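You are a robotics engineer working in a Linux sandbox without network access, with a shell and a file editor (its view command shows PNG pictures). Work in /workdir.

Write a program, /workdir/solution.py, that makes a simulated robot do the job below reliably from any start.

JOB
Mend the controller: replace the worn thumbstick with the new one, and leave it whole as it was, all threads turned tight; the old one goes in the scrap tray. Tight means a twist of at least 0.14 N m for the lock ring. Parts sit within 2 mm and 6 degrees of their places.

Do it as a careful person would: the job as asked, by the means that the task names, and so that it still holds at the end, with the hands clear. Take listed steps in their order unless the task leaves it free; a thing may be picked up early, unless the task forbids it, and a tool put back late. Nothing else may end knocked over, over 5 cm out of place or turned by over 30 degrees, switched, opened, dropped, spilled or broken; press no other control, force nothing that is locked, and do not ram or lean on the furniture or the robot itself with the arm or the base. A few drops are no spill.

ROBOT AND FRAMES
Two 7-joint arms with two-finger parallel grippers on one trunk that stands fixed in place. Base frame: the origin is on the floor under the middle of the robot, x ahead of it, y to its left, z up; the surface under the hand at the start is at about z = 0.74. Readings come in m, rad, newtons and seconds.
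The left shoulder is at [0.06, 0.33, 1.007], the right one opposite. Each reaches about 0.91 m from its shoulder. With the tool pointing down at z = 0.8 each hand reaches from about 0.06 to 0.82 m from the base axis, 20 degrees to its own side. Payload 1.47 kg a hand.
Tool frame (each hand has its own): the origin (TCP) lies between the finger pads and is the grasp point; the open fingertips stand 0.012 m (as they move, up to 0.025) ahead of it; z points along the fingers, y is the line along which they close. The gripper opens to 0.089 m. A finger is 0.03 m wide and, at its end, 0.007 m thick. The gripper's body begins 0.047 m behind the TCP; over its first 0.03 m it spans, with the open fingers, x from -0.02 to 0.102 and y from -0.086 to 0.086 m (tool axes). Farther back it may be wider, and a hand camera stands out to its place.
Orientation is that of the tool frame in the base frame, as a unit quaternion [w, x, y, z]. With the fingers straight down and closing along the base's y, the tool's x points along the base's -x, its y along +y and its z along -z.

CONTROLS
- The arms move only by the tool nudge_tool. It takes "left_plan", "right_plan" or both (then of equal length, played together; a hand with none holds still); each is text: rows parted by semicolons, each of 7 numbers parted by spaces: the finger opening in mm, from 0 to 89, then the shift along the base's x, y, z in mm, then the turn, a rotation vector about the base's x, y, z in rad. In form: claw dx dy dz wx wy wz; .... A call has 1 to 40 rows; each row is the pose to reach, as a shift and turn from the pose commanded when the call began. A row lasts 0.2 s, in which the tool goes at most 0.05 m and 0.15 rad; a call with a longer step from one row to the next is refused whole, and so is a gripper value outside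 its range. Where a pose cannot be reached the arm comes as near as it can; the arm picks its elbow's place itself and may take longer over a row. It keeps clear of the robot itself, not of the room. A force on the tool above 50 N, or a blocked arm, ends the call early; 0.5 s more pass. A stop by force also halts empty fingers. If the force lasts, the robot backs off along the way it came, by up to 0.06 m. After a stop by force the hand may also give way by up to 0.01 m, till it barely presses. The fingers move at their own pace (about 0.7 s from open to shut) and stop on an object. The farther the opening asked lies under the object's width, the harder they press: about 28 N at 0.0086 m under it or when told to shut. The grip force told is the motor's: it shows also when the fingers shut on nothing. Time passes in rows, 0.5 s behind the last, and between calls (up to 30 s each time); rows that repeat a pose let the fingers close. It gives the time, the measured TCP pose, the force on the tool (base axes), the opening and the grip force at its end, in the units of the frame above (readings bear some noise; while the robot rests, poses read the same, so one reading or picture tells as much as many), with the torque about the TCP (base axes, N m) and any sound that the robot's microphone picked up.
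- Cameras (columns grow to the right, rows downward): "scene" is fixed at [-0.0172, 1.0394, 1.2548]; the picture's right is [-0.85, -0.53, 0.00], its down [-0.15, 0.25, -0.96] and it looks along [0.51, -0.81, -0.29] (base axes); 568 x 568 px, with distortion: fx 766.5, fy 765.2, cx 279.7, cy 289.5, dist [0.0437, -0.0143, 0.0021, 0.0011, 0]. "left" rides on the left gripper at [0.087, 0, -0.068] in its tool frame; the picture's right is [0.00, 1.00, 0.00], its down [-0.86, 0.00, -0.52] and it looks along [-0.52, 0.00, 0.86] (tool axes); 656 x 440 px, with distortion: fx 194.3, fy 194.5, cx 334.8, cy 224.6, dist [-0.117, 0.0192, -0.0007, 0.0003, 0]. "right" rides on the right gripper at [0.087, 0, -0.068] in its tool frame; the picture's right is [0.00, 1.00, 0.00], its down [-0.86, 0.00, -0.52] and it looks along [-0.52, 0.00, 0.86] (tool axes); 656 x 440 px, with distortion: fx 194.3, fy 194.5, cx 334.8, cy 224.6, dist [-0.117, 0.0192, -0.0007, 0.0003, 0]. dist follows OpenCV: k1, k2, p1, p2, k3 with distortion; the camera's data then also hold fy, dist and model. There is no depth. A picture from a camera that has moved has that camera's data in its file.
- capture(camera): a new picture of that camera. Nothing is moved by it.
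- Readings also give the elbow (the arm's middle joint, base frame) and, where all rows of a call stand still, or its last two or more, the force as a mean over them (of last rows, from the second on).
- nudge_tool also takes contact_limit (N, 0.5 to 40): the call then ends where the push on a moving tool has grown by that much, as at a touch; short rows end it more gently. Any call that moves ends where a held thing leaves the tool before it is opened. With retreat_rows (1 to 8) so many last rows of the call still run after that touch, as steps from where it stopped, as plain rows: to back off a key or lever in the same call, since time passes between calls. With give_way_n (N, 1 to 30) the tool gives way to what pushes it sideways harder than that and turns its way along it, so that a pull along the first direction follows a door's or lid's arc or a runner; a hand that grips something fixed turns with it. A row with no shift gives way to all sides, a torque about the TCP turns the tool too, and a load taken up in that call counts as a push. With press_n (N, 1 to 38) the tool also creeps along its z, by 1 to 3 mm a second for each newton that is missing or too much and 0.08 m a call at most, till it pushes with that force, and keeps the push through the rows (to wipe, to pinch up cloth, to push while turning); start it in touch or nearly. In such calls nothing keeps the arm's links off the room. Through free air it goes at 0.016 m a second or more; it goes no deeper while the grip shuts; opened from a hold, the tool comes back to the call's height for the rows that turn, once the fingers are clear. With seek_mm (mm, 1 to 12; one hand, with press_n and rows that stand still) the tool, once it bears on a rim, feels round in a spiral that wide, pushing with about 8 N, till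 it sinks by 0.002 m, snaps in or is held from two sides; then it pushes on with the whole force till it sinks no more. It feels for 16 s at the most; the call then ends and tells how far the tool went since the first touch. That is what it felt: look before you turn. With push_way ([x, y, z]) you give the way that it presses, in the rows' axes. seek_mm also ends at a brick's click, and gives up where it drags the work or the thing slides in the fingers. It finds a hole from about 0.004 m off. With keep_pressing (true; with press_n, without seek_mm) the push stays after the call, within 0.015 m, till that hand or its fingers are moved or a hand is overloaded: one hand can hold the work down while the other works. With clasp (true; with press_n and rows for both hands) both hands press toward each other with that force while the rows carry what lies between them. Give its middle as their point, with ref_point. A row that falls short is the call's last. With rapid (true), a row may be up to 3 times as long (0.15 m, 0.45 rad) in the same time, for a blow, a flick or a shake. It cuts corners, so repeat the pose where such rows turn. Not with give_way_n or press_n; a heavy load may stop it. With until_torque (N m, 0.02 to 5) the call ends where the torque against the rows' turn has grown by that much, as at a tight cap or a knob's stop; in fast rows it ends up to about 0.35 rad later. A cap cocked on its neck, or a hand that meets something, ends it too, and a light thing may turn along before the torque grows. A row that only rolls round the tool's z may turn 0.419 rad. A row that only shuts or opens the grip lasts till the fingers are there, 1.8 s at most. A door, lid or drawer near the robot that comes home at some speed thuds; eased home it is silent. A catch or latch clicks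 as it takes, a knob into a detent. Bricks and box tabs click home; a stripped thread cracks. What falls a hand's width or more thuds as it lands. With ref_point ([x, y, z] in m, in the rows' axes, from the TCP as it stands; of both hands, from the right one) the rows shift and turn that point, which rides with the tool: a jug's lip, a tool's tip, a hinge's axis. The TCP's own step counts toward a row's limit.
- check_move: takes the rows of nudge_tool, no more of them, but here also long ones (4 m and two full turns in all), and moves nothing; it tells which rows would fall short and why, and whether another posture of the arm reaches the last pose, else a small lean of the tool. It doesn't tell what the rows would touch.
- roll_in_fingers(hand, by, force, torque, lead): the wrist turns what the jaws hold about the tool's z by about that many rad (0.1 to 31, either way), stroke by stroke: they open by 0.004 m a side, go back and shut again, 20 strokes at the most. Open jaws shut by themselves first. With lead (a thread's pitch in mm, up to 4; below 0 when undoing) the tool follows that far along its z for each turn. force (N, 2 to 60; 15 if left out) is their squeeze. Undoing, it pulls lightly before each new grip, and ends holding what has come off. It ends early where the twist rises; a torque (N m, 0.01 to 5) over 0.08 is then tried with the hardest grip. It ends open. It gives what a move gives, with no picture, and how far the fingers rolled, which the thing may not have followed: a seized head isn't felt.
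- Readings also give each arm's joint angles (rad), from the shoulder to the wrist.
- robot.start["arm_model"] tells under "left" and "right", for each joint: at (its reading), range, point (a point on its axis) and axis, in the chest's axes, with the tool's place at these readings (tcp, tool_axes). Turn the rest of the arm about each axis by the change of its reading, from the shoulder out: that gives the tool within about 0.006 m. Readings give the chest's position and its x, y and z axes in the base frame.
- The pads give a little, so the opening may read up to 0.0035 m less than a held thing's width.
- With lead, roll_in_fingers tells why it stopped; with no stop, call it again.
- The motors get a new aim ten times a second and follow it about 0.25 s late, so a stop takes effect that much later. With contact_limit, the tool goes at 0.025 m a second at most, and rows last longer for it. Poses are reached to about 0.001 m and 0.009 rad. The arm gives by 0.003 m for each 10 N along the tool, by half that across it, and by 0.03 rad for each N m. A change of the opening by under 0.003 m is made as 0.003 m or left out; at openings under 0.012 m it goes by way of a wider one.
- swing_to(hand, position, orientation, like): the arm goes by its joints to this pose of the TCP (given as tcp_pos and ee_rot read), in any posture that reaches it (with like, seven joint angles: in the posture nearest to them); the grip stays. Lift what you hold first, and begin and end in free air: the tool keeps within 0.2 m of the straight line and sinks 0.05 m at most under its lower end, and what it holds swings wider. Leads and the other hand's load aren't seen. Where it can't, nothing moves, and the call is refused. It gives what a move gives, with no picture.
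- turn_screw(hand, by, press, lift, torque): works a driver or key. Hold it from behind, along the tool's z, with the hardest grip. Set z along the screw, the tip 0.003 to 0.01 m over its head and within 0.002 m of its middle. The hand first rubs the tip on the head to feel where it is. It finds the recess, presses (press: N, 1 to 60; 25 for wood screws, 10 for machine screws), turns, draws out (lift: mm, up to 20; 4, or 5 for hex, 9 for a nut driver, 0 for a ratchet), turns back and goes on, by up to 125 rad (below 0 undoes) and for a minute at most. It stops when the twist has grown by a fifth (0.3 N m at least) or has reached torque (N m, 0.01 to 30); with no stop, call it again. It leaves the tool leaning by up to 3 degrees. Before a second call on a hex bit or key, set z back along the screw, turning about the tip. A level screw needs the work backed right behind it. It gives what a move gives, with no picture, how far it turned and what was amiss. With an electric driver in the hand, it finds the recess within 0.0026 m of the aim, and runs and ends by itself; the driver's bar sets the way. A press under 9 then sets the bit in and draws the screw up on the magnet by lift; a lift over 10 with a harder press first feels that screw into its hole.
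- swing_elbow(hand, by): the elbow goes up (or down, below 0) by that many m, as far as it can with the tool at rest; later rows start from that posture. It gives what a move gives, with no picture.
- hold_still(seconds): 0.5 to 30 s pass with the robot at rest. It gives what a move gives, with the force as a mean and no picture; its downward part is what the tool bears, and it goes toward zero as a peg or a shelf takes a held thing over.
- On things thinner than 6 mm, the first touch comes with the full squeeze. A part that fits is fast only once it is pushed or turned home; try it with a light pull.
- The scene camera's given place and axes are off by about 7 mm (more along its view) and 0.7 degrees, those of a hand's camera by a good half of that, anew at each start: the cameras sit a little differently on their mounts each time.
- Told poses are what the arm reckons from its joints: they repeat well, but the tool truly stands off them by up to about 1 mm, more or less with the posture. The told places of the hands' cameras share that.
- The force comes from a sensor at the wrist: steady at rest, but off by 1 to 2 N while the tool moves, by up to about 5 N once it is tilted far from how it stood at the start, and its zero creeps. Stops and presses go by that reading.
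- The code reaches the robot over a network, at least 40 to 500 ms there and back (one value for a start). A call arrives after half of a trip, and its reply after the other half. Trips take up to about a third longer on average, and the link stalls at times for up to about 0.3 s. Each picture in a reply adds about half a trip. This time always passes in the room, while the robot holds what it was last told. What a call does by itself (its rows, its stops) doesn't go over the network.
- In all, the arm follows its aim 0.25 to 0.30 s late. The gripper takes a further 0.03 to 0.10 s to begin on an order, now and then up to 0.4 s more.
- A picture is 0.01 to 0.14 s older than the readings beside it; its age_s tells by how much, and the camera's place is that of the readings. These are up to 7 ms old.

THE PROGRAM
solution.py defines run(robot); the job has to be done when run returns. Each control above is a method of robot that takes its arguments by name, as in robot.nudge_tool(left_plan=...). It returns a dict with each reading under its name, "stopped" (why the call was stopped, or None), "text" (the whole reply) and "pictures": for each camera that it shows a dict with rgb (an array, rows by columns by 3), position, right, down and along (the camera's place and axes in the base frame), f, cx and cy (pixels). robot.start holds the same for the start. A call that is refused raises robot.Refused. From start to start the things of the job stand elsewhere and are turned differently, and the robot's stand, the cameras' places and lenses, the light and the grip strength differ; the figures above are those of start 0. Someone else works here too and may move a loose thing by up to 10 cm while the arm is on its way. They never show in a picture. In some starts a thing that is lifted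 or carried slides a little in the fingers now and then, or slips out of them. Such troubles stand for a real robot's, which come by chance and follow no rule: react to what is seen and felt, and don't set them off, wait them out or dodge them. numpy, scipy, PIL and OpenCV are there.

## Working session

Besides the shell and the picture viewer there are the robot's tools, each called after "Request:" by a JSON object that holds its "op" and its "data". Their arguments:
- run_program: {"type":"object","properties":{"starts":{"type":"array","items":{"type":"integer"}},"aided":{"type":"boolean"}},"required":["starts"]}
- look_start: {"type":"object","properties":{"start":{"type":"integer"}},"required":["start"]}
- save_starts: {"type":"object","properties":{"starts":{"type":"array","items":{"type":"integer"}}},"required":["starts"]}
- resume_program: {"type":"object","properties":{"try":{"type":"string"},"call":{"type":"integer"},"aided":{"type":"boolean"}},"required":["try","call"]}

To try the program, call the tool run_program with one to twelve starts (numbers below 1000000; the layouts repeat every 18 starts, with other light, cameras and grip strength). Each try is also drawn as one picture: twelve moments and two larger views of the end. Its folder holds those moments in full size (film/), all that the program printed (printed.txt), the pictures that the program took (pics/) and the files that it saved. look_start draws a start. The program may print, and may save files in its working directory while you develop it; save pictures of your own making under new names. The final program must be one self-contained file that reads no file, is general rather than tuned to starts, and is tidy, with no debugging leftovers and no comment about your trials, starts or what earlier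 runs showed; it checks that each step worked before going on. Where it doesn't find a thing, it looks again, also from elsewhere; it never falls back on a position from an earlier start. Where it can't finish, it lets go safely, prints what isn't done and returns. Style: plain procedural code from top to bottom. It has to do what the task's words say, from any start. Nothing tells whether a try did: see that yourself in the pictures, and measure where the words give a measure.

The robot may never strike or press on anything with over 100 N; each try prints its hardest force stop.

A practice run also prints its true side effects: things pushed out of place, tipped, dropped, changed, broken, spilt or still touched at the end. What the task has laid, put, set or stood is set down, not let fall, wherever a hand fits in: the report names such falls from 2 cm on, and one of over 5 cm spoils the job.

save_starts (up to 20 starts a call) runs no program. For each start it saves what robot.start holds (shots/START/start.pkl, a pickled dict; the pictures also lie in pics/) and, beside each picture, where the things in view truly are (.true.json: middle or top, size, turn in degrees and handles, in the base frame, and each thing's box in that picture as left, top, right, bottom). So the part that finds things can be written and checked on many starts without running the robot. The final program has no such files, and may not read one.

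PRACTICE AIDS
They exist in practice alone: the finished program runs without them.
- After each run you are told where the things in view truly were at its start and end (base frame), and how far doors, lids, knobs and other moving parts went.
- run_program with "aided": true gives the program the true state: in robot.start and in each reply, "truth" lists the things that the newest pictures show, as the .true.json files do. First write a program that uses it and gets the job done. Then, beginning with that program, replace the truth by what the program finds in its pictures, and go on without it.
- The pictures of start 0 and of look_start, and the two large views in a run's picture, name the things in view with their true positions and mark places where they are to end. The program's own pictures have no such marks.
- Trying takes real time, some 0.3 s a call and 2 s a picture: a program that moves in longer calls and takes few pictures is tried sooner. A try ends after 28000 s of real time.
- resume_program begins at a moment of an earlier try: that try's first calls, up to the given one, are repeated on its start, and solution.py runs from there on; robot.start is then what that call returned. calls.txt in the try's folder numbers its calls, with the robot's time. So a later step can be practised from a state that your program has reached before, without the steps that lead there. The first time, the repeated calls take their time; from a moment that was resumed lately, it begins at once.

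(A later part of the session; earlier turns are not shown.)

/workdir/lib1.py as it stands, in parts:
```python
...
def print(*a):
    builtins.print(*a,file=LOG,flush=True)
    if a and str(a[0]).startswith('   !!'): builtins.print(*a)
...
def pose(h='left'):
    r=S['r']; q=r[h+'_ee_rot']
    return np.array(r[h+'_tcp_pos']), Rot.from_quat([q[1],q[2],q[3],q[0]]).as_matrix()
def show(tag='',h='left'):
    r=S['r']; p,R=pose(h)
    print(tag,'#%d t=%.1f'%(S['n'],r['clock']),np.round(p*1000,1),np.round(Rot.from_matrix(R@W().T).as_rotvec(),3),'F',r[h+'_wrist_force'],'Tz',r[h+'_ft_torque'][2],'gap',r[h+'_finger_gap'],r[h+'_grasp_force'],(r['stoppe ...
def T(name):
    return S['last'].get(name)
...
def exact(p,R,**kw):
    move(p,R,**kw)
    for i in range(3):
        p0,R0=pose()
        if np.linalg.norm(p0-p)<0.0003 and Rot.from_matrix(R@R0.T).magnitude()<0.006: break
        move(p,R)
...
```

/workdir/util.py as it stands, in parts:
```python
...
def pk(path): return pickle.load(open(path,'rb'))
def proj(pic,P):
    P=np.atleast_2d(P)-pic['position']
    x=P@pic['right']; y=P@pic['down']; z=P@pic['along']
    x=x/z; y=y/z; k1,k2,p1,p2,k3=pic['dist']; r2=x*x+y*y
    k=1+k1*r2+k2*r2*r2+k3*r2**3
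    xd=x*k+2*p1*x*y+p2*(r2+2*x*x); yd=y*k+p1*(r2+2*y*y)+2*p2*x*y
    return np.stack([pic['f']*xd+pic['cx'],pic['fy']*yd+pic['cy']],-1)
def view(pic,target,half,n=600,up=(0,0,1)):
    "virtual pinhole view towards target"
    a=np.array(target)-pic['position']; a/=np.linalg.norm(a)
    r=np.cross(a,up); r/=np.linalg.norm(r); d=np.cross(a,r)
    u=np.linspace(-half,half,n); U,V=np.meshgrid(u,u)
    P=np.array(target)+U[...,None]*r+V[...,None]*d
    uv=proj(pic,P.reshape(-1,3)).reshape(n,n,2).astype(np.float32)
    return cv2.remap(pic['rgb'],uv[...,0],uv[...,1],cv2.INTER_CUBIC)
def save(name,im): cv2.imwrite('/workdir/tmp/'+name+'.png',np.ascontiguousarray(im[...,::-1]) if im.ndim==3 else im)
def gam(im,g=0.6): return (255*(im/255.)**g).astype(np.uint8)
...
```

View /workdir/tmp/a.png

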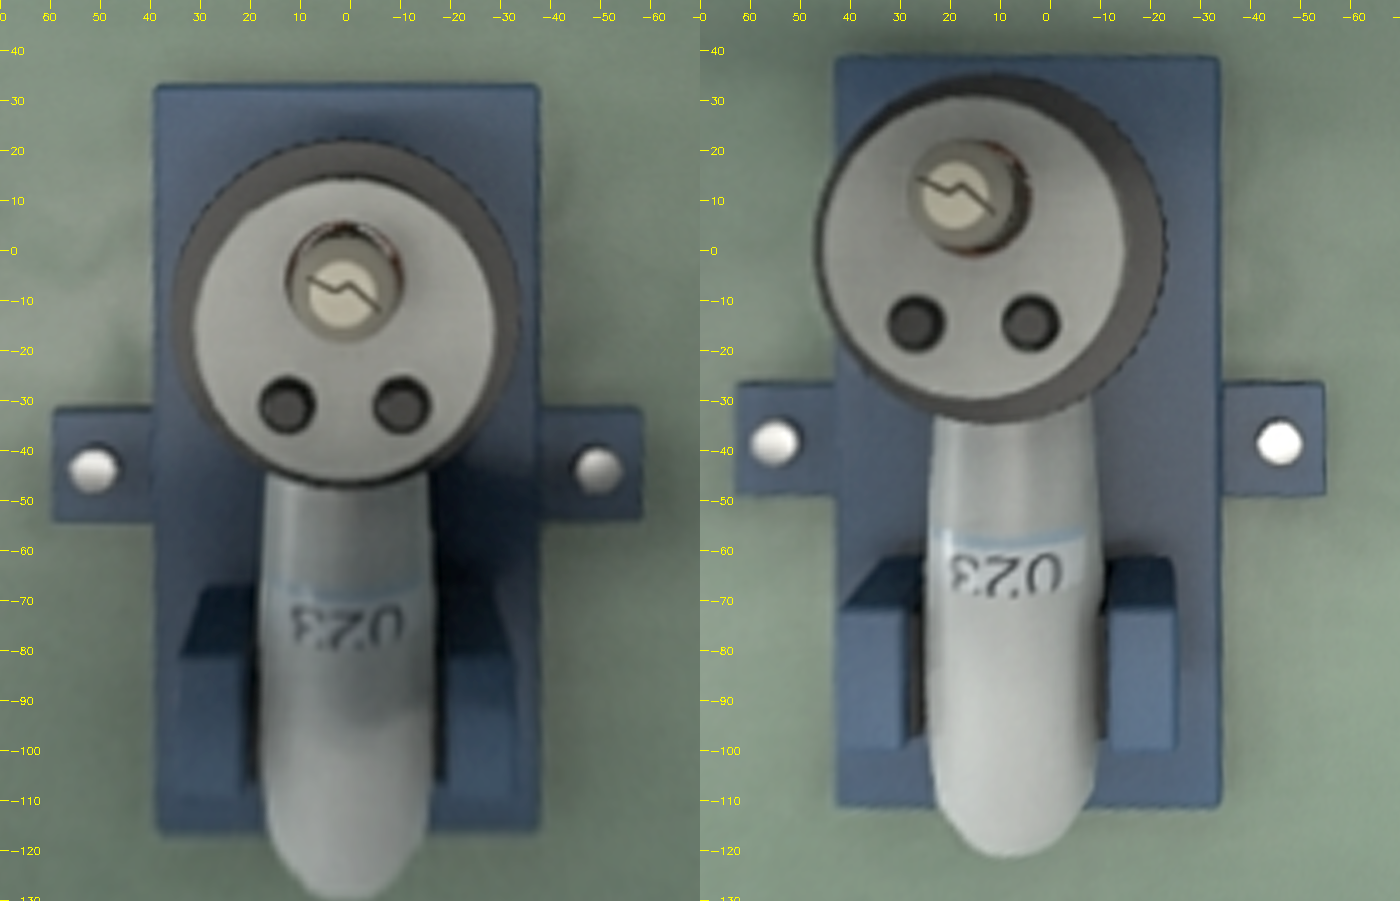

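View /workdir/tmp/b.png

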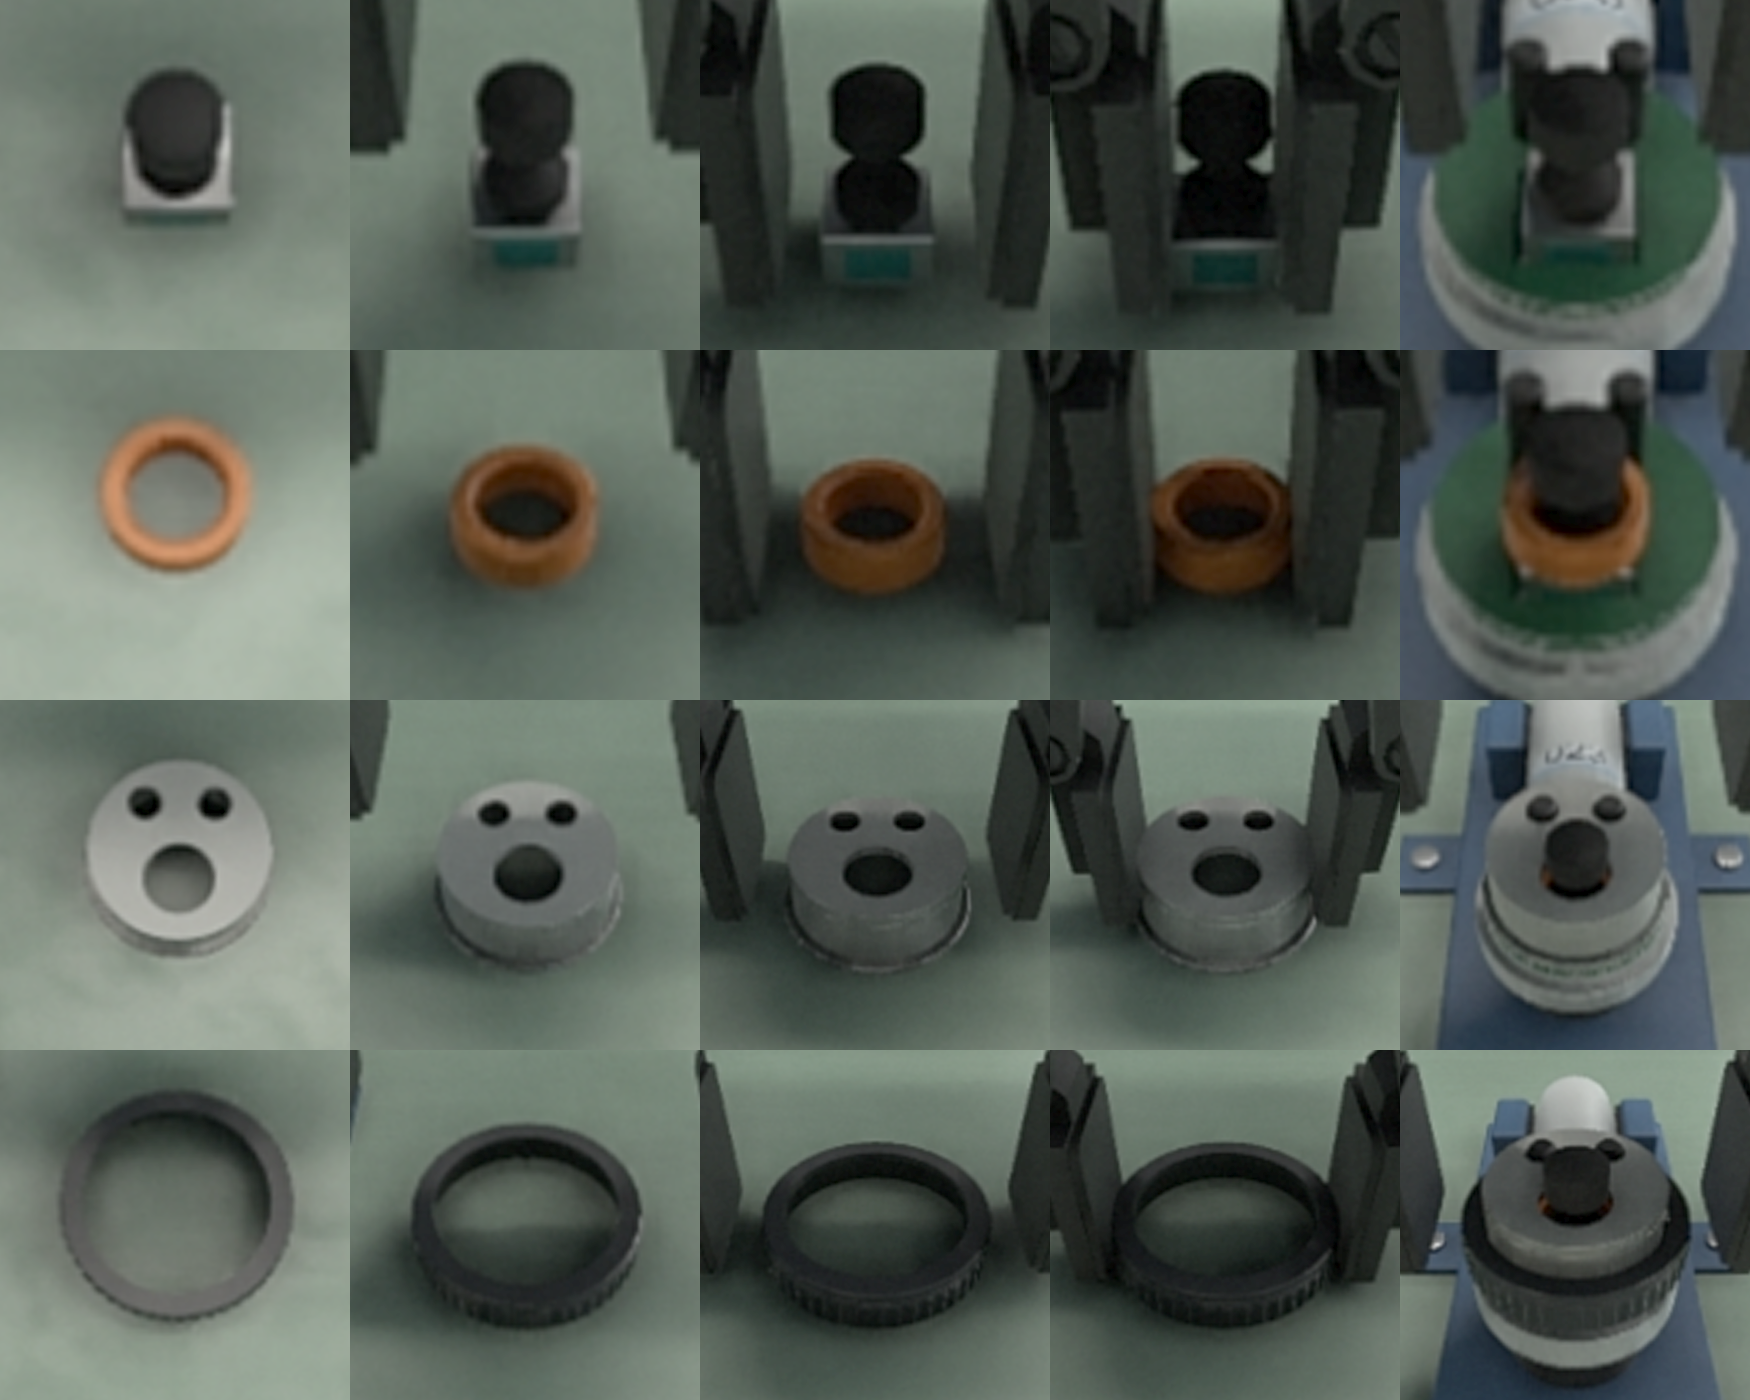

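```bash
cd /workdir; cat > vis.py <<'E'
import numpy as np, cv2
from scipy.spatial.transform import Rotation
from scipy.ndimage import map_coordinates
MM=1e-3
def frame(pos=(0,0,0),rotvec=(0,0,0)):
    m=np.eye(4); m[:3,:3]=Rotation.from_rotvec(rotvec).as_matrix(); m[:3,3]=pos; return m
def apply(m,p): return p@m[:3,:3].T+m[:3,3]
def circle(r,z,x=0,y=0,n=48):
    a=(np.arange(n)+.5)*2*np.pi/n; c,s=np.cos(a),np.sin(a)
    return np.stack([x+r*c,y+r*s,z+0*a,-s,c,0*a],1)
def line(a,b,n=8):
    a,b=np.array(a,float),np.array(b,float); t=np.linspace(.12,.88,n)[:,None]
    return np.hstack([a+t*(b-a),0*t+(b-a)/np.linalg.norm(b-a)])
def moved(e,m): return np.hstack([apply(m,e[:,:3]),e[:,3:]@m[:3,:3].T])
def fourfold(e,x=0):
    return np.vstack([moved(e,frame((x,0,0),(0,0,k*np.pi/2))) for k in range(4)])
def mirrored(e): return np.vstack([e,e*[1,-1,1,1,-1,1]])
def shape(edges,tubes=(),boxes=()):
    e=np.vstack(edges); e[:,:3]*=MM
    return {'edges':e,'tubes':np.reshape(tubes,(-1,6))*MM,'boxes':np.reshape(boxes,(-1,6))*MM}
def joined(*items):
    return {'edges':np.vstack([s['edges']+[*at,0,0,0] for s,at in items]),
            'tubes':np.vstack([s['tubes']+[at[0],at[1],0,0,at[2],at[2]] for s,at in items]),
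            'boxes':np.vstack([s['boxes']+np.repeat(at,2) for s,at in items])}
def tip_ahead(gap): return float(np.interp(gap,[0,.03,.042,.054,.068,.089],[.0252,.0252,.024,.022,.019,.012]))
def make_view(pic,r,hand='left'):
    cam=np.eye(4); cam[:3,:3]=Rotation.from_matrix(np.stack([pic['right'],pic['down'],pic['along']],1)).as_matrix(); cam[:3,3]=pic['position']
    q=r[hand+'_ee_rot']; tool=np.eye(4); tool[:3,:3]=Rotation.from_quat([*q[1:],q[0]]).as_matrix(); tool[:3,3]=r[hand+'_tcp_pos']
    img=cv2.GaussianBlur(pic['rgb'].astype(np.float32),(0,0),0.7)
    return {'pic':pic,'cam':cam,'tool':tool,'gap':r[hand+'_finger_gap'],'img':img}
def pixels(view,cam,p):
    pic=view['pic']; q=(p-cam[:3,3])@cam[:3,:3]; z=np.maximum(q[...,2],1e-4)
    x,y=q[...,0]/z,q[...,1]/z; k1,k2,p1,p2,k3=pic['dist']; r2=x*x+y*y
    k=1+r2*(k1+r2*(k2+r2*k3))
    return np.stack([pic['f']*(x*k+2*p1*x*y+p2*(r2+2*x*x))+pic['cx'],pic['fy']*(y*k+p1*(r2+2*y*y)+2*p2*x*y)+pic['cy']],-1)
def sample(img,uv):
    flat=uv.reshape(-1,2)[:,::-1].T
    return np.stack([map_coordinates(img[...,c],flat,order=1,mode='nearest') for c in range(img.shape[2])],-1).reshape(*uv.shape[:-1],-1)
def hits_boxes(eye,p,boxes):
    d=(eye-p)[:,None,:]; d=np.where(np.abs(d)<1e-9,1e-9,d)
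    a=(boxes[:,0::2]-p[:,None,:])/d; b=(boxes[:,1::2]-p[:,None,:])/d
    lo=np.minimum(a,b).max(2); hi=np.maximum(a,b).min(2)
    return (np.minimum(hi,1)-np.maximum(lo,0)>0).any(1)
def hand_boxes(gap):
    g=gap/2; t=tip_ahead(gap)
    return np.array([[-.016,.016,g-.001,g+.009,t-.05,t+.001],[-.016,.016,-g-.009,-g+.001,t-.05,t+.001],
                     [-.011,.011,g,g+.018,t-.05,t-.006],[-.011,.011,-g-.018,-g,t-.05,t-.006],[-.035,.035,-.09,.09,-.2,t-.048]])
def behind_hand(view,cam,p):
    back=np.linalg.inv(view['tool'])
    return hits_boxes(apply(back,cam[:3,3]),apply(back,p),hand_boxes(view['gap']))
def visible(view,cam,shp,pose):
    p=shp['edges'][:,:3]; eye=apply(np.linalg.inv(pose),cam[:3,3])
    d=eye-p; d/=np.linalg.norm(d,axis=1,keepdims=True)
    hidden=behind_hand(view,cam,apply(pose,p))
    if len(shp['boxes']): hidden|=hits_boxes(eye,p+d*.0005,shp['boxes']+np.tile([.0003,-.0003],3))
    q=p[:,None]+d[:,None]*np.geomspace(.0012,.12,45)[:,None]
    for x,y,r0,r1,z0,z1 in shp['tubes']:
        r=np.hypot(q[...,0]-x,q[...,1]-y)
        hidden|=((r>r0+.0002*np.sign(r0))&(r<r1-.0002)&(q[...,2]>z0+.0002)&(q[...,2]<z1-.0002)).any(1)
    uv=pixels(view,cam,apply(pose,p)); h,w=view['img'].shape[:2]
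    return ~hidden&(uv>6).all(1)&(uv<[w-7,h-7]).all(1)
def outline(view,cam,edges,pose):
    e=moved(edges,pose); uv=pixels(view,cam,e[:,:3]); t=pixels(view,cam,e[:,:3]+1e-4*e[:,3:])-uv
    t/=np.linalg.norm(t,axis=1,keepdims=True)+1e-12
    return uv,t[:,::-1]*[1,-1]
def contrast(view,uv,n):
    a,b=sample(view['img'],uv+.7*n),sample(view['img'],uv-.7*n)
    step=a-b; tint=step-step.mean(-1,keepdims=True)
    return np.sqrt((step**2+2*tint**2).mean(-1)),(a+b).mean(-1)/2+25
def strength(step,level):
    s=(step/level/.07)**2
    return s/(1+s)
def find_edges(view,uv,n,reach):
    s=np.arange(-reach-.5,reach+.51,.25)
    step,level=contrast(view,uv[:,None]+s[:,None]*n[:,None],n[:,None])
    step=cv2.GaussianBlur(step,(7,1),1.2)
    peak=np.zeros_like(step,bool); peak[:,1:-1]=(step[:,1:-1]>=step[:,:-2])&(step[:,1:-1]>step[:,2:])
    k=np.clip(np.argmax(peak*step*np.exp(-.5*(s/reach)**2),1),1,len(s)-2); i=np.arange(len(k))
    a,b,c=step[i,k-1],step[i,k],step[i,k+1]
    off=s[k]+.125*(a-c)/np.minimum(a-2*b+c,-1e-6)*peak[i,k]
    return off,strength(b,level[i,k])*peak[i,k]
def nudged(pose,x):
    m=pose.copy(); m[:3,3]+=x[:3]; m[:3,:3]=Rotation.from_rotvec(x[3:]).as_matrix()@pose[:3,:3]; return m
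def fit(views,shp,pose,slack,fix,fix_slack=np.zeros(6),reaches=(3,2,1.5,1.2,1.2),dump=None):
    sigma=np.r_[slack,fix_slack].astype(float); free=np.flatnonzero(sigma); x=np.zeros(12)
    for reach in reaches:
        found=[]
        for v in views:
            cam=v['cam']@nudged(fix,x[6:]); m=nudged(pose,x[:6]); ok=visible(v,cam,shp,m)
            uv,n=outline(v,cam,shp['edges'][ok],m); off,w=find_edges(v,uv,n,reach)
            found.append((v,shp['edges'][ok,:3],uv+off[:,None]*n,n,w,ok))
        weight=np.concatenate([f[4] for f in found])
        def miss(x):
            m,c=nudged(pose,x[:6]),nudged(fix,x[6:])
            return np.concatenate([((pixels(v,v['cam']@c,apply(m,p))-uv)*n).sum(1) for v,p,uv,n,*_ in found])
        jac=np.stack([(miss(x+1e-5*np.eye(12)[i])-miss(x))/1e-5 for i in free],1)
        for _ in range(4):
            r=miss(x); w=weight/(1+(r/(.25*reach))**2)
            x[free]-=np.linalg.solve(jac.T@(w[:,None]*jac)+np.diag(sigma[free]**-2),jac.T@(w*r)+x[free]/sigma[free]**2)
    r=miss(x)
    if dump is not None: dump+=found
    return nudged(pose,x[:6]),nudged(fix,x[6:]),float(np.mean(weight*np.exp(-(r/.7)**2)))
def search(view,shp,pose,fix,span,step,yaws=(0,),rounds=2):
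    cam=view['cam']@fix; g=np.arange(-span,span+step/2,step); shifts=np.array([[x,y,0] for x in g for y in g])
    for _ in range(rounds):
        e=shp['edges'][visible(view,cam,shp,pose)]
        uv,n=outline(view,cam,e,pose)
        sc=strength(*contrast(view,pixels(view,cam,apply(pose,e[:,:3])+shifts[:,None]),n)).mean(1)
        pose=nudged(pose,np.r_[shifts[np.argmax(sc)],0,0,0])
        best=[]
        for a in yaws:
            m=nudged(pose,np.r_[0,0,0,0,0,a]); e=shp['edges'][visible(view,cam,shp,m)]
            best.append((strength(*contrast(view,*outline(view,cam,e,m))).mean(),a))
        pose=nudged(pose,np.r_[0,0,0,0,0,max(best)[1]])
    return pose
G0=dict(ringR=27,ringRb=27,ringZb=0.3,ringZt=11.8,ringr=21.8,ringZl=6,ringrl=21.8,ringZi=12,
 plR=21,plZ=17,flR=23.5,flZ=0.3,hR=8.3,hX=7,bR=4,bX=-10,bY=8,hZ=17,
 coR=10.9,coZb=0.4,coZt=7.6,cor=7.8,coZi=7.8,coZib=0.3,
 sA=8.4,sZ=11,sZb=0.2,tA=5.5,tZ0=2,tZ1=9,capR=7,capZ=32.6,capZb=25.5,capRb=7,
 cX1=37,cX0=-113,cY=38,cZ=6,tbX1=-27,tbX0=-49,tbY=58,tbZ=3,boR=4.5,boX=-38,boY=50,boZ=4,
 ringAt=42,plateAt=49,bdR=23.5,bdZ=49,soA=9.7,soX=7)
def shapes(G):
    g=type('g',(),G)
    ring=shape([circle(g.ringRb,g.ringZb),circle(g.ringR,g.ringZt),circle(g.ringr,g.ringZi),circle(g.ringrl,g.ringZl)],[[0,0,22,26.8,6,11.8],[0,0,24,26.8,.3,7]])
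    plate=shape([circle(g.plR,g.plZ),circle(g.flR,g.flZ),circle(g.hR,g.hZ,g.hX,0,24),mirrored(circle(g.bR,g.hZ,g.bX,g.bY,16))],[[0,0,0,20.8,1,16.6],[0,0,0,23,.3,2]])
    collar=shape([circle(g.coR,g.coZb,n=32),circle(g.coR,g.coZt,n=32),circle(g.cor,g.coZi,n=24),circle(g.cor,g.coZib,n=24)],[[0,0,8,10.7,.4,7.6]])
    a=g.sA
    side=np.vstack([line((a,-a,g.sZ),(a,a,g.sZ)),line((a,-a,g.sZb),(a,a,g.sZb),4),line((a,a,0),(a,a,g.sZ),3),line((a,-g.tA,g.tZ0),(a,g.tA,g.tZ0),5),line((a,-g.tA,g.tZ1),(a,g.tA,g.tZ1),5),mirrored(line((a,g.tA,g.tZ0),(a,g.tA,g.tZ1),3))])
    stick=shape([fourfold(side),circle(g.capR,g.capZ,n=28),circle(g.capRb,g.capZb,n=20)],[[0,0,0,6.9,25.5,32.6],[0,0,0,6.5,11,16]],[[-8.4,8.4,-8.4,8.4,0,11]])
    half=np.vstack([line((g.cX1,0,g.cZ),(g.cX1,g.cY,g.cZ)),line((g.cX1,g.cY,g.cZ),(-24,g.cY,g.cZ),12),line((-52,g.cY,g.cZ),(g.cX0,g.cY,g.cZ),12),line((g.cX0,18,g.cZ),(g.cX0,g.cY,g.cZ),4),
        line((g.tbX1,41,g.tbZ),(g.tbX1,g.tbY,g.tbZ),4),line((g.tbX0,41,g.tbZ),(g.tbX0,g.tbY,g.tbZ),4),line((g.tbX0,g.tbY,g.tbZ),(g.tbX1,g.tbY,g.tbZ),5),circle(g.boR,g.boZ,g.boX,g.boY,12)])
    cradle=shape([mirrored(half)],[[0,0,0,26,25,45],[0,0,0,16,6,25]],[[-115,-20,-18,18,10,42],[-92,-60,-29,29,6,36]])
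    whole=joined((cradle,(0,0,0)),(ring,(0,0,g.ringAt*MM)),(plate,(0,0,g.plateAt*MM)))
    whole['tubes']=np.vstack([whole['tubes'],np.array([7,0,0,7.5,66,77.5])*MM])
    return dict(ring=ring,plate=plate,collar=collar,stick=stick,cradle=cradle,whole=whole)
E
cat > dev.py <<'E'
from vis import *
from util import pk,save,gam
import util,glob,json,os
NAMES=dict(ring='lock ring',plate='face plate',collar='dust collar',stick='new thumbstick')
def LV(D,n):
    d=pk(D+'/'+n+'.pkl'); v=make_view(d['pic'],d['r']); v['truth']={t['name']:t for t in d['truth'] or [] if 'centre' in t}; v['name']=D+'/'+n; return v
def draw(v,fix,shp,pose,half=45,k=4):
    cam=v['cam']@fix; ok=visible(v,cam,shp,pose); uv=pixels(v,cam,apply(pose,shp['edges'][ok,:3]))
    c=np.round((uv.max(0)+uv.min(0))/2).astype(int); half=max(half,int((uv.max(0)-uv.min(0)).max()/2)+6); k=400/(2*half)
    M=np.array([[k,0,-(c[0]-half)*k],[0,k,-(c[1]-half)*k]],float)
    im=gam(cv2.warpAffine(v['pic']['rgb'],M,(400,400),flags=cv2.INTER_CUBIC),0.7).copy()
    for p in uv@M[:,:2].T+M[:,2]: cv2.circle(im,(int(p[0]*16),int(p[1]*16)),16,(255,0,255),-1,cv2.LINE_AA,4)
    return im
def sheet(name,ims,n=4):
    ims=list(ims)+[ims[0]*0]*(-len(ims)%n); save(name,np.vstack([np.hstack(ims[i:i+n]) for i in range(0,len(ims),n)]))
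def calib(D,SH,names=None,dump=None):
    vs=[LV(D,n) for n in names or ['cal%d'%i for i in range(9)]]
    c=vs[1]['truth']['face plate']['centre']; pose0=frame([c[0],c[1],0.74]); fix=np.eye(4); pose=pose0
    rough=[]
    for v in vs:
        m=search(v,SH['whole'],pose0,fix,0.012,0.001,rounds=1)
        m,_,q=fit([v],SH['whole'],m,[.01,.01,.01,0,0,.02],fix); rough.append(m)
    from scipy.optimize import least_squares
    P=SH['whole']['edges'][::20,:3]
    def f(x):
        return np.concatenate([(pixels(v,v['cam']@nudged(fix,x[4:]),apply(nudged(pose0,np.r_[x[:3],0,0,x[3]]),P))-pixels(v,v['cam'],apply(m,P))).ravel() for v,m in zip(vs,rough)]+[[x[2]*1e5]])
    x=least_squares(f,np.zeros(10),loss='soft_l1',x_scale=.001).x
    pose=nudged(pose0,np.r_[x[:3],0,0,x[3]]); fix=nudged(fix,x[4:])
    pose,fix,q=fit(vs,SH['whole'],pose,[.01,.01,0,0,0,.02],fix,[.01]*3+[.02]*3,reaches=(2,1.5,1.2,1.2),dump=dump)
    return vs,pose0,pose,fix,q
RUNS=['runs/007_start1']+sorted(glob.glob('runs/010_start*'))
E
cat > t1.py <<'E'
from dev import *
import time
SH=shapes(G0); np.set_printoptions(precision=2,suppress=True)
for D in RUNS:
    t=time.time(); vs,p0,p,fix,q=calib(D,SH)
    print(D,(p-p0)[:3,3]*1000,np.degrees(np.arctan2(p[1,0],p[0,0])).round(2),fix[:3,3]*1000,np.degrees(Rotation.from_matrix(fix[:3,:3]).as_rotvec()),round(q,2),round(time.time()-t,1))
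sheet('a',[draw(v,fix,SH['whole'],p) for v in vs[:8]])
E
python3 t1.py
```

```text
runs/007_start1 [-0.57  0.66 -0.  ] 0.11 [ 3.12  1.75 -3.71] [-0.01 -0.16  0.07] 0.46 1.0
runs/010_start0 [-0.55  0.54 -0.  ] 1.2 [-0.57  0.61 -1.78] [-0.27  0.25 -0.49] 0.45 0.9
runs/010_start13 [-0.25 -0.17 -0.  ] 0.1 [-0.16  1.48  1.68] [-0.63  0.04 -0.19] 0.43 0.9
runs/010_start14 [-1.14 -1.2   0.  ] 0.1 [-5.05  3.08 -3.34] [0.37 0.29 0.23] 0.42 0.9
runs/010_start17 [-0.21  0.44 -0.  ] 0.12 [ 2.57  0.37 -3.9 ] [-0.32  0.15  0.08] 0.42 0.9
runs/010_start2 [-0.14  0.58  0.  ] 0.14 [ 1.22 -2.62  3.71] [-0.08 -0.01 -0.07] 0.46 0.9
runs/010_start5 [-1.37  0.02  0.  ] -0.16 [-1.78 -0.9  -4.68] [-0.22 -0.05  0.39] 0.39 0.9
runs/010_start7 [-0.48 -0.19 -0.  ] -0.46 [ 0.14 -3.67 -7.85] [-0.66  0.14  0.46] 0.46 0.9
runs/010_start8 [-0.5  -0.11 -0.  ] 0.01 [ 2.35  0.12 -0.96] [-0.34 -0.3   0.04] 0.48 0.9
```

View /workdir/tmp/a.png

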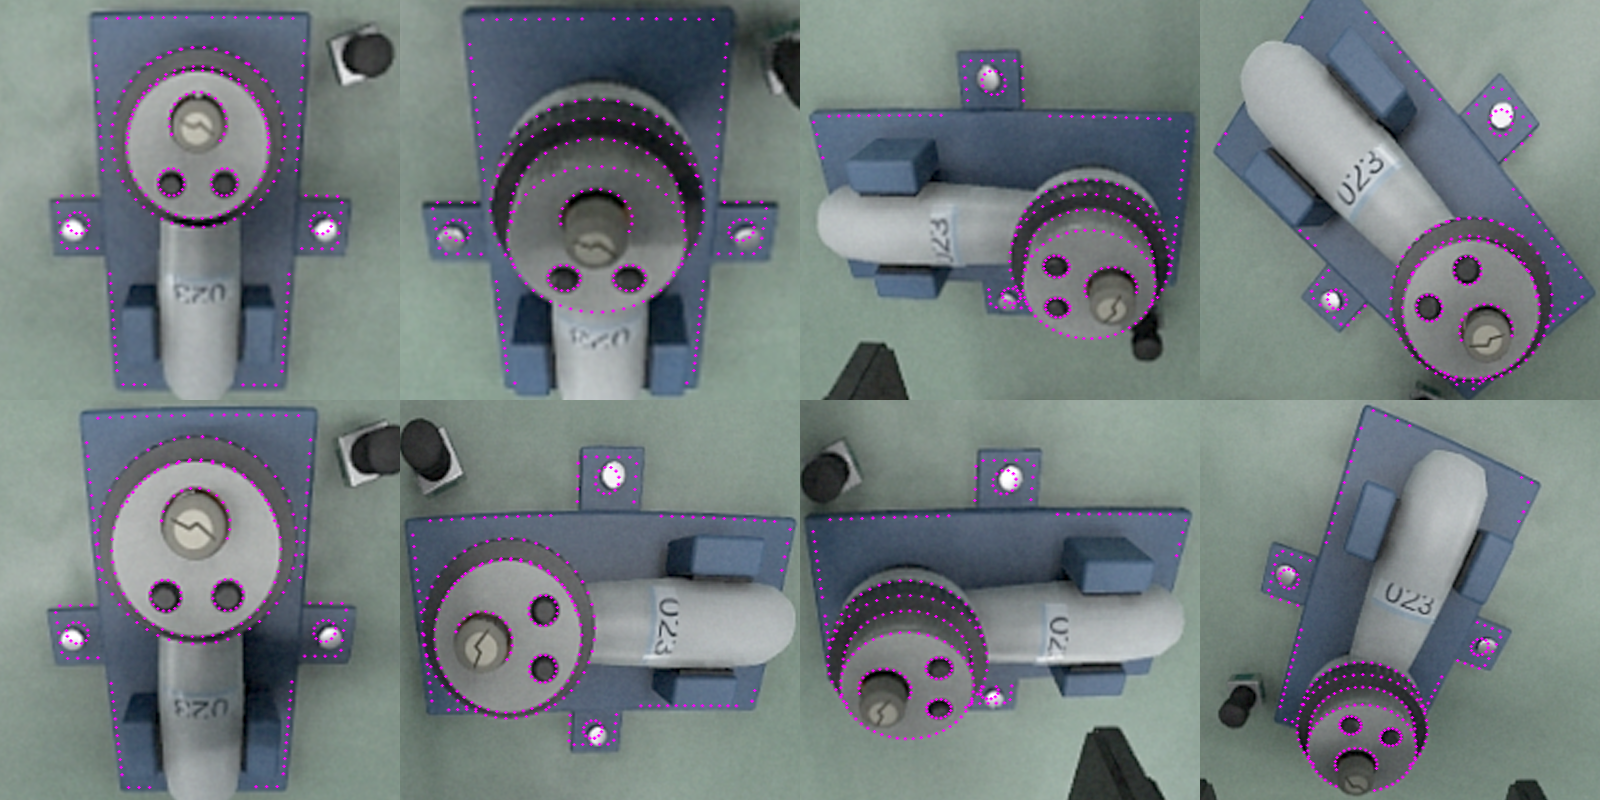

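```bash
cd /workdir; python3 - <<'E'
s=open('vis.py').read()
s=s.replace("cX1=37,cX0=-113,cY=38,cZ=6,tbX1=-27,tbX0=-49,tbY=58,tbZ=3,boR=4.5,boX=-38,boY=50,boZ=4","cX1=39,cX0=-116,cY=40,cZ=6,tbX1=-27,tbX0=-50,tbY=61,tbZ=3,boR=4.5,boX=-38.5,boY=52,boZ=4,cZb=0.3")
s=s.replace("""circle(g.boR,g.boZ,g.boX,g.boY,12)])""","""circle(g.boR,g.boZ,g.boX,g.boY,12),
        line((g.cX1,0,g.cZb),(g.cX1,g.cY,g.cZb)),line((g.cX1,g.cY,g.cZb),(-24,g.cY,g.cZb),12),line((-52,g.cY,g.cZb),(g.cX0,g.cY,g.cZb),12)])""")
s=s.replace("[[-115,-20,-18,18,10,42],","[[g.cX0,g.cX1,-g.cY,g.cY,0,g.cZ],[-115,-20,-18,18,10,42],")
open('vis.py','w').write(s)
E
cat > t2.py <<'E'
from dev import *
from scipy.optimize import least_squares
np.set_printoptions(precision=2,suppress=True,linewidth=150)
G=dict(G0)
keys='ringR ringRb ringZb ringZt plR plZ hR hX bR bX bY hZ cX1 cX0 cY cZ tbX1 tbX0 tbY tbZ boR boX boY boZ'.split()
for it in range(4):
    SH=shapes(G); data=[]
    for D in RUNS:
        dump=[]; vs,p0,p,fix,q=calib(D,SH,dump=dump); data.append((p,fix,dump))
        if it==3: print(D,(p-p0)[:3,3]*1000,np.degrees(np.arctan2(p[1,0],p[0,0])).round(2),fix[:3,3]*1000,np.degrees(Rotation.from_matrix(fix[:3,:3]).as_rotvec()),round(q,2))
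    def f(x):
        g=dict(G); g.update({k:G[k]+x[i] for i,k in enumerate(keys)}); E=shapes(g)['whole']['edges'][:,:3]; out=[x[:len(keys)]*0.3]
        for j,(p,fix,dump) in enumerate(data):
            y=x[len(keys)+9*j:][:9]*1e-3; m=nudged(p,np.r_[y[:2],0,0,0,y[2]*10]); c=nudged(fix,np.r_[y[3:6],y[6:]*10])
            out+=[np.sqrt(w)*((pixels(v,v['cam']@c,apply(m,E[ok]))-uv)*n).sum(1) for v,_,uv,n,w,ok in dump]
        return np.concatenate(out)
    r=least_squares(f,np.zeros(len(keys)+9*len(data)),loss='cauchy',f_scale=.35,max_nfev=8,diff_step=None)
    G.update({k:round(float(G[k]+r.x[i]),2) for i,k in enumerate(keys)}); print({k:G[k] for k in keys},np.median(abs(r.fun)))
json.dump(G,open('G.json','w'))
E
time python3 t2.py
```

```text
{'ringR': 26.96, 'ringRb': 27.28, 'ringZb': 0.96, 'ringZt': 11.84, 'plR': 20.97, 'plZ': 16.72, 'hR': 8.3, 'hX': 7.07, 'bR': 4.0, 'bX': -10.48, 'bY': 8.0, 'hZ': 17.1, 'cX1': 39.94, 'cX0': -115.56, 'cY': 40.08, 'cZ': 5.54, 'tbX1': -27.35, 'tbX0': -50.95, 'tbY': 62.28, 'tbZ': 2.23, 'boR': 4.5, 'boX': -39.19, 'boY': 52.21, 'boZ': 3.91} 0.1763381911428183
{'ringR': 26.96, 'ringRb': 27.43, 'ringZb': 1.2, 'ringZt': 11.66, 'plR': 20.99, 'plZ': 16.5, 'hR': 8.3, 'hX': 7.06, 'bR': 4.01, 'bX': -10.49, 'bY': 8.0, 'hZ': 16.9, 'cX1': 40.27, 'cX0': -115.93, 'cY': 40.23, 'cZ': 4.56, 'tbX1': -27.4, 'tbX0': -52.34, 'tbY': 62.42, 'tbZ': 1.77, 'boR': 4.07, 'boX': -39.98, 'boY': 52.13, 'boZ': 4.95} 0.18563172238243728
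{'ringR': 26.96, 'ringRb': 27.5, 'ringZb': 1.18, 'ringZt': 11.42, 'plR': 21.0, 'plZ': 16.27, 'hR': 8.31, 'hX': 7.06, 'bR': 4.01, 'bX': -10.49, 'bY': 8.0, 'hZ': 16.69, 'cX1': 40.44, 'cX0': -116.46, 'cY': 40.39, 'cZ': 3.55, 'tbX1': -27.41, 'tbX0': -52.46, 'tbY': 62.47, 'tbZ': 1.44, 'boR': 4.07, 'boX': -40.13, 'boY': 52.11, 'boZ': 4.94} 0.19438207563155777
runs/007_start1 [-0.47  0.66 -0.  ] 0.07 [ 3.14  2.28 -3.47] [ 0.29 -0.17  0.09] 0.69
runs/010_start0 [-0.47  0.54 -0.  ] 0.18 [-0.58  0.78 -1.59] [-0.09  0.29 -0.62] 0.69
runs/010_start13 [-0.1  -0.15  0.  ] 0.07 [-0.53  1.81  2.  ] [-0.39  0.19 -0.14] 0.64
runs/010_start14 [-1.   -1.22  0.  ] 0.08 [-4.68  3.05 -3.14] [0.46 0.15 0.21] 0.67
runs/010_start17 [-0.05  0.45  0.  ] 0.12 [ 2.62  0.34 -3.64] [-0.22  0.14  0.02] 0.64
runs/010_start2 [-0.01  0.6   0.  ] -0.01 [ 1.34 -2.35  3.97] [ 0.14 -0.05 -0.07] 0.69
runs/010_start5 [-1.23  0.05  0.  ] -0.14 [-1.6  -0.88 -4.5 ] [-0.13 -0.13  0.39] 0.6
runs/010_start7 [-0.36 -0.16 -0.  ] -0.29 [ 0.78 -2.97 -7.43] [-0.29 -0.11  0.3 ] 0.67
runs/010_start8 [-0.34 -0.1  -0.  ] 0.04 [ 2.63  0.75 -0.56] [ 0.03 -0.41  0.02] 0.72
{'ringR': 26.95, 'ringRb': 27.54, 'ringZb': 1.17, 'ringZt': 11.32, 'plR': 21.0, 'plZ': 16.17, 'hR': 8.31, 'hX': 7.06, 'bR': 4.01, 'bX': -10.49, 'bY': 8.01, 'hZ': 16.59, 'cX1': 40.46, 'cX0': -116.55, 'cY': 40.41, 'cZ': 3.34, 'tbX1': -27.41, 'tbX0': -52.47, 'tbY': 62.47, 'tbZ': 1.33, 'boR': 4.08, 'boX': -40.13, 'boY': 52.12, 'boZ': 4.85} 0.1936162791080454
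real	0m56.843s
user	1m2.899s
sys	0m0.849s
```

```bash
cd /workdir; python3 - <<'E'
s=open('vis.py').read()
a=s.index('def circle'); b=s.index('def tip_ahead')
s=s[:a]+'''def circle(r,z,facing=0,x=0,y=0,n=48):
    a=(np.arange(n)+.5)*2*np.pi/n; c,s,o=np.cos(a),np.sin(a),0*a
    return np.stack([x+r*c,y+r*s,z+o,-s,c,o,facing*c,facing*s,o],1)
def line(a,b,n,facing=(0,0,0)):
    a,b=np.array(a,float),np.array(b,float); t=np.linspace(.12,.88,n)[:,None]
    return np.hstack([a+t*(b-a),np.tile([*(b-a)/np.linalg.norm(b-a),*facing],(n,1))])
def wall(a,b,top,n):
    out=np.array([b[1]-a[1],a[0]-b[0],0.])
    return np.vstack([line((*a,top),(*b,top),n,-out),line((*a,0),(*b,0),n,out)])
def moved(e,m): return np.hstack([apply(m,e[:,:3]),e[:,3:6]@m[:3,:3].T,e[:,6:]@m[:3,:3].T])
def fourfold(e,x=0):
    return np.vstack([moved(e,frame((x,0,0),(0,0,k*np.pi/2))) for k in range(4)])
def mirrored(e): return np.vstack([e,e*np.tile([1,-1,1],3)])
def shape(edges,tubes=(),boxes=()):
    e=np.vstack(edges); e[:,:3]*=MM
    return {'edges':e,'tubes':np.reshape(tubes,(-1,6))*MM,'boxes':np.reshape(boxes,(-1,6))*MM}
def joined(*items):
    return {'edges':np.vstack([s['edges']+[*at,0,0,0,0,0,0] for s,at in items]),
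            'tubes':np.vstack([s['tubes']+[at[0],at[1],0,0,at[2],at[2]] for s,at in items]),
            'boxes':np.vstack([s['boxes']+np.repeat(at,2) for s,at in items])}
'''+s[b:]
s=s.replace("1e-4*e[:,3:])","1e-4*e[:,3:6])")
s=s.replace("hidden=behind_hand(view,cam,apply(pose,p))","hidden=behind_hand(view,cam,apply(pose,p))|((d*shp['edges'][:,6:]).sum(1)<0)")
a=s.index('G0=dict')
s=s[:a]+'''G0=dict(ringR=27,ringRb=27.2,ringZb=0.5,ringZt=11.8,ringr=21.8,ringZl=6,ringrl=21.8,ringZi=12,
 plR=21,plZ=16.7,flR=23.5,flZ=0.3,hR=8.3,hX=7,bR=4,bX=-10.5,bY=8,hZ=17,
 coR=10.9,coRb=10.9,coZb=0.4,coZt=7.6,cor=7.8,corb=7.8,coZi=7.8,coZib=0.3,
 sA=8.4,sZ=11,sZb=0.2,tA=5.5,tZ0=2,tZ1=9,capR=7,capZ=32.6,capZb=25.5,capRb=7,
 cX1=40,cX0=-116,cY=40,cZ=6,tbX1=-27.5,tbX0=-52.5,tbY=62.5,tbZ=3,boR=4.1,boX=-40,boY=52,boZ=5,
 ringAt=42,plateAt=49,bdR=23.5,bdZ=49,soA=9.7,soX=7)
def shapes(G):
    g=type('g',(),G)
    ring=shape([circle(g.ringRb,g.ringZb,1),circle(g.ringR,g.ringZt,-1),circle(g.ringr,g.ringZi,1),circle(g.ringrl,g.ringZl,-1)],[[0,0,22,26.8,6,11.8],[0,0,24,26.8,.3,7]])
    plate=shape([circle(g.plR,g.plZ,-1),circle(g.flR,g.flZ,1),circle(g.hR,g.hZ,0,g.hX,0,24),mirrored(circle(g.bR,g.hZ,0,g.bX,g.bY,16))],[[0,0,0,20.8,1,16.6],[0,0,0,23,.3,2]])
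    collar=shape([circle(g.coRb,g.coZb,1,n=32),circle(g.coR,g.coZt,-1,n=32),circle(g.cor,g.coZi,1,n=24),circle(g.corb,g.coZib,-1,n=24)],[[0,0,8.2,10.5,.8,7.2]])
    a=g.sA; o=(1,0,0)
    side=np.vstack([line((a,-a,g.sZ),(a,a,g.sZ),8),line((a,-g.tA,g.tZ0),(a,g.tA,g.tZ0),5,(1,0,-.25)),line((a,-g.tA,g.tZ1),(a,g.tA,g.tZ1),5,(1,0,-.4)),mirrored(line((a,g.tA,g.tZ0),(a,g.tA,g.tZ1),3,(1,0,-.25)))])
    stick=shape([fourfold(side),circle(g.capR,g.capZ,-1,n=28),circle(g.capRb,g.capZb,1,n=28)],[[0,0,0,6.9,25.5,32.6],[0,0,0,6.5,11,16]],[[-8.4,8.4,-8.4,8.4,0,11]])
    half=np.vstack([wall((g.cX1,0),(g.cX1,g.cY),g.cZ,8),wall((g.cX1,g.cY),(-24,g.cY),g.cZ,12),wall((-56,g.cY),(g.cX0,g.cY),g.cZ,12),wall((g.cX0,g.cY),(g.cX0,18),g.cZ,4),
        wall((g.tbX1,43),(g.tbX1,g.tbY),g.tbZ,4),wall((g.tbX0,g.tbY),(g.tbX0,43),g.tbZ,4),wall((g.tbX1,g.tbY),(g.tbX0,g.tbY),g.tbZ,5)])
    cradle=shape([mirrored(half)],[[0,0,0,26,25,45],[0,0,0,16,6,25]],[[g.cX0,g.cX1,-g.cY,g.cY,0,g.cZ],[-118,-20,-19,19,10,42],[-96,-62,-30,30,6,36]])
    whole=joined((cradle,(0,0,0)),(ring,(0,0,g.ringAt*MM)),(plate,(0,0,g.plateAt*MM)))
    whole['tubes']=np.vstack([whole['tubes'],np.array([7,0,0,7.5,66,77.5])*MM])
    return dict(ring=ring,plate=plate,collar=collar,stick=stick,cradle=cradle,whole=whole)
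'''
open('vis.py','w').write(s)
t=open('t2.py').read()
t=t.replace(" bY hZ cX1"," bY cX1").replace(" boR boX boY boZ"," ringr ringZi").replace("range(4)","range(3)").replace("it==3","it==2")
t+='''
for D in RUNS[3:6]:
    vs,p0,p,fix,q=calib(D,SH)
    print(np.array([(fit([v],SH['whole'],p,[.01,.01,.01,0,0,.02],fix,reaches=(1.5,1.2))[0]-p)[:3,3]*1000 for v in vs]).T)
'''
open('t2.py','w').write(t)
E
time python3 t2.py
```

```text
{'ringR': 27.22, 'ringRb': 27.13, 'ringZb': 0.39, 'ringZt': 10.75, 'plR': 20.95, 'plZ': 16.62, 'hR': 8.3, 'hX': 7.04, 'bR': 4.01, 'bX': -10.5, 'bY': 8.0, 'cX1': 39.88, 'cX0': -114.94, 'cY': 39.88, 'cZ': 6.35, 'tbX1': -27.74, 'tbX0': -52.13, 'tbY': 62.09, 'tbZ': 2.79, 'ringr': 21.34, 'ringZi': 10.18} 0.15734146567795043
{'ringR': 27.31, 'ringRb': 27.13, 'ringZb': 0.38, 'ringZt': 10.42, 'plR': 20.95, 'plZ': 16.62, 'hR': 8.31, 'hX': 7.04, 'bR': 4.01, 'bX': -10.51, 'bY': 8.0, 'cX1': 39.88, 'cX0': -114.84, 'cY': 39.88, 'cZ': 6.4, 'tbX1': -27.74, 'tbX0': -52.14, 'tbY': 62.11, 'tbZ': 2.77, 'ringr': 21.16, 'ringZi': 9.69} 0.15974665019308754
runs/007_start1 [-0.45  0.64 -0.  ] 0.11 [ 3.16  2.19 -3.71] [ 0.2  -0.17  0.06] 0.75
runs/010_start0 [-0.42  0.51 -0.  ] 0.1 [-0.55  0.81 -1.69] [-0.13  0.26 -0.55] 0.76
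runs/010_start13 [-0.09 -0.16  0.  ] 0.14 [-0.52  1.74  1.81] [-0.47  0.2  -0.17] 0.71
runs/010_start14 [-0.98 -1.25  0.  ] 0.13 [-4.75  2.95 -3.35] [0.37 0.18 0.19] 0.72
runs/010_start17 [-0.04  0.46 -0.  ] 0.18 [ 2.63  0.25 -3.75] [-0.3   0.13 -0.01] 0.71
runs/010_start2 [0.02 0.59 0.  ] 0.03 [ 1.34 -2.43  3.7 ] [ 0.05 -0.05 -0.09] 0.76
runs/010_start5 [-1.23  0.04  0.  ] -0.08 [-1.63 -0.97 -4.61] [-0.21 -0.11  0.37] 0.66
runs/010_start7 [-0.36 -0.17 -0.  ] -0.25 [ 0.7  -3.13 -7.63] [-0.41 -0.08  0.29] 0.74
runs/010_start8 [-0.33 -0.13 -0.  ] 0.09 [ 2.62  0.65 -0.77] [-0.06 -0.4  -0.  ] 0.79
{'ringR': 27.34, 'ringRb': 27.14, 'ringZb': 0.39, 'ringZt': 10.26, 'plR': 20.95, 'plZ': 16.62, 'hR': 8.31, 'hX': 7.04, 'bR': 4.01, 'bX': -10.51, 'bY': 8.0, 'cX1': 39.88, 'cX0': -114.85, 'cY': 39.88, 'cZ': 6.38, 'tbX1': -27.74, 'tbX0': -52.14, 'tbY': 62.11, 'tbZ': 2.75, 'ringr': 21.08, 'ringZi': 9.48} 0.16005924871974048
[[-0.07 -0.09 -0.07 -0.02 -0.06  0.13 -0.1   0.18  0.02]
 [-0.02 -0.   -0.29  0.2  -0.04 -0.1   0.31  0.   -0.1 ]
 [ 0.7  -0.2  -0.58 -0.2  -0.17  0.08 -0.34 -0.09  0.31]]
[[-0.2  -0.21 -0.09  0.11  0.09  0.   -0.   -0.01  0.12]
 [ 0.03 -0.23 -0.21  0.1   0.01  0.03  0.21 -0.15 -0.13]
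 [ 0.06 -0.21 -0.33 -0.76  0.35  0.07 -0.05 -0.07  0.06]]
[[ 0.07  0.04 -0.08  0.17 -0.06 -0.    0.05  0.08 -0.11]
 [ 0.04 -0.23  0.14  0.06  0.17  0.01 -0.07 -0.27 -0.32]
 [ 0.54  0.12  0.07 -0.17  0.11 -0.07  0.03  0.1   0.43]]
real	0m38.240s
user	0m41.833s
sys	0m0.627s
```

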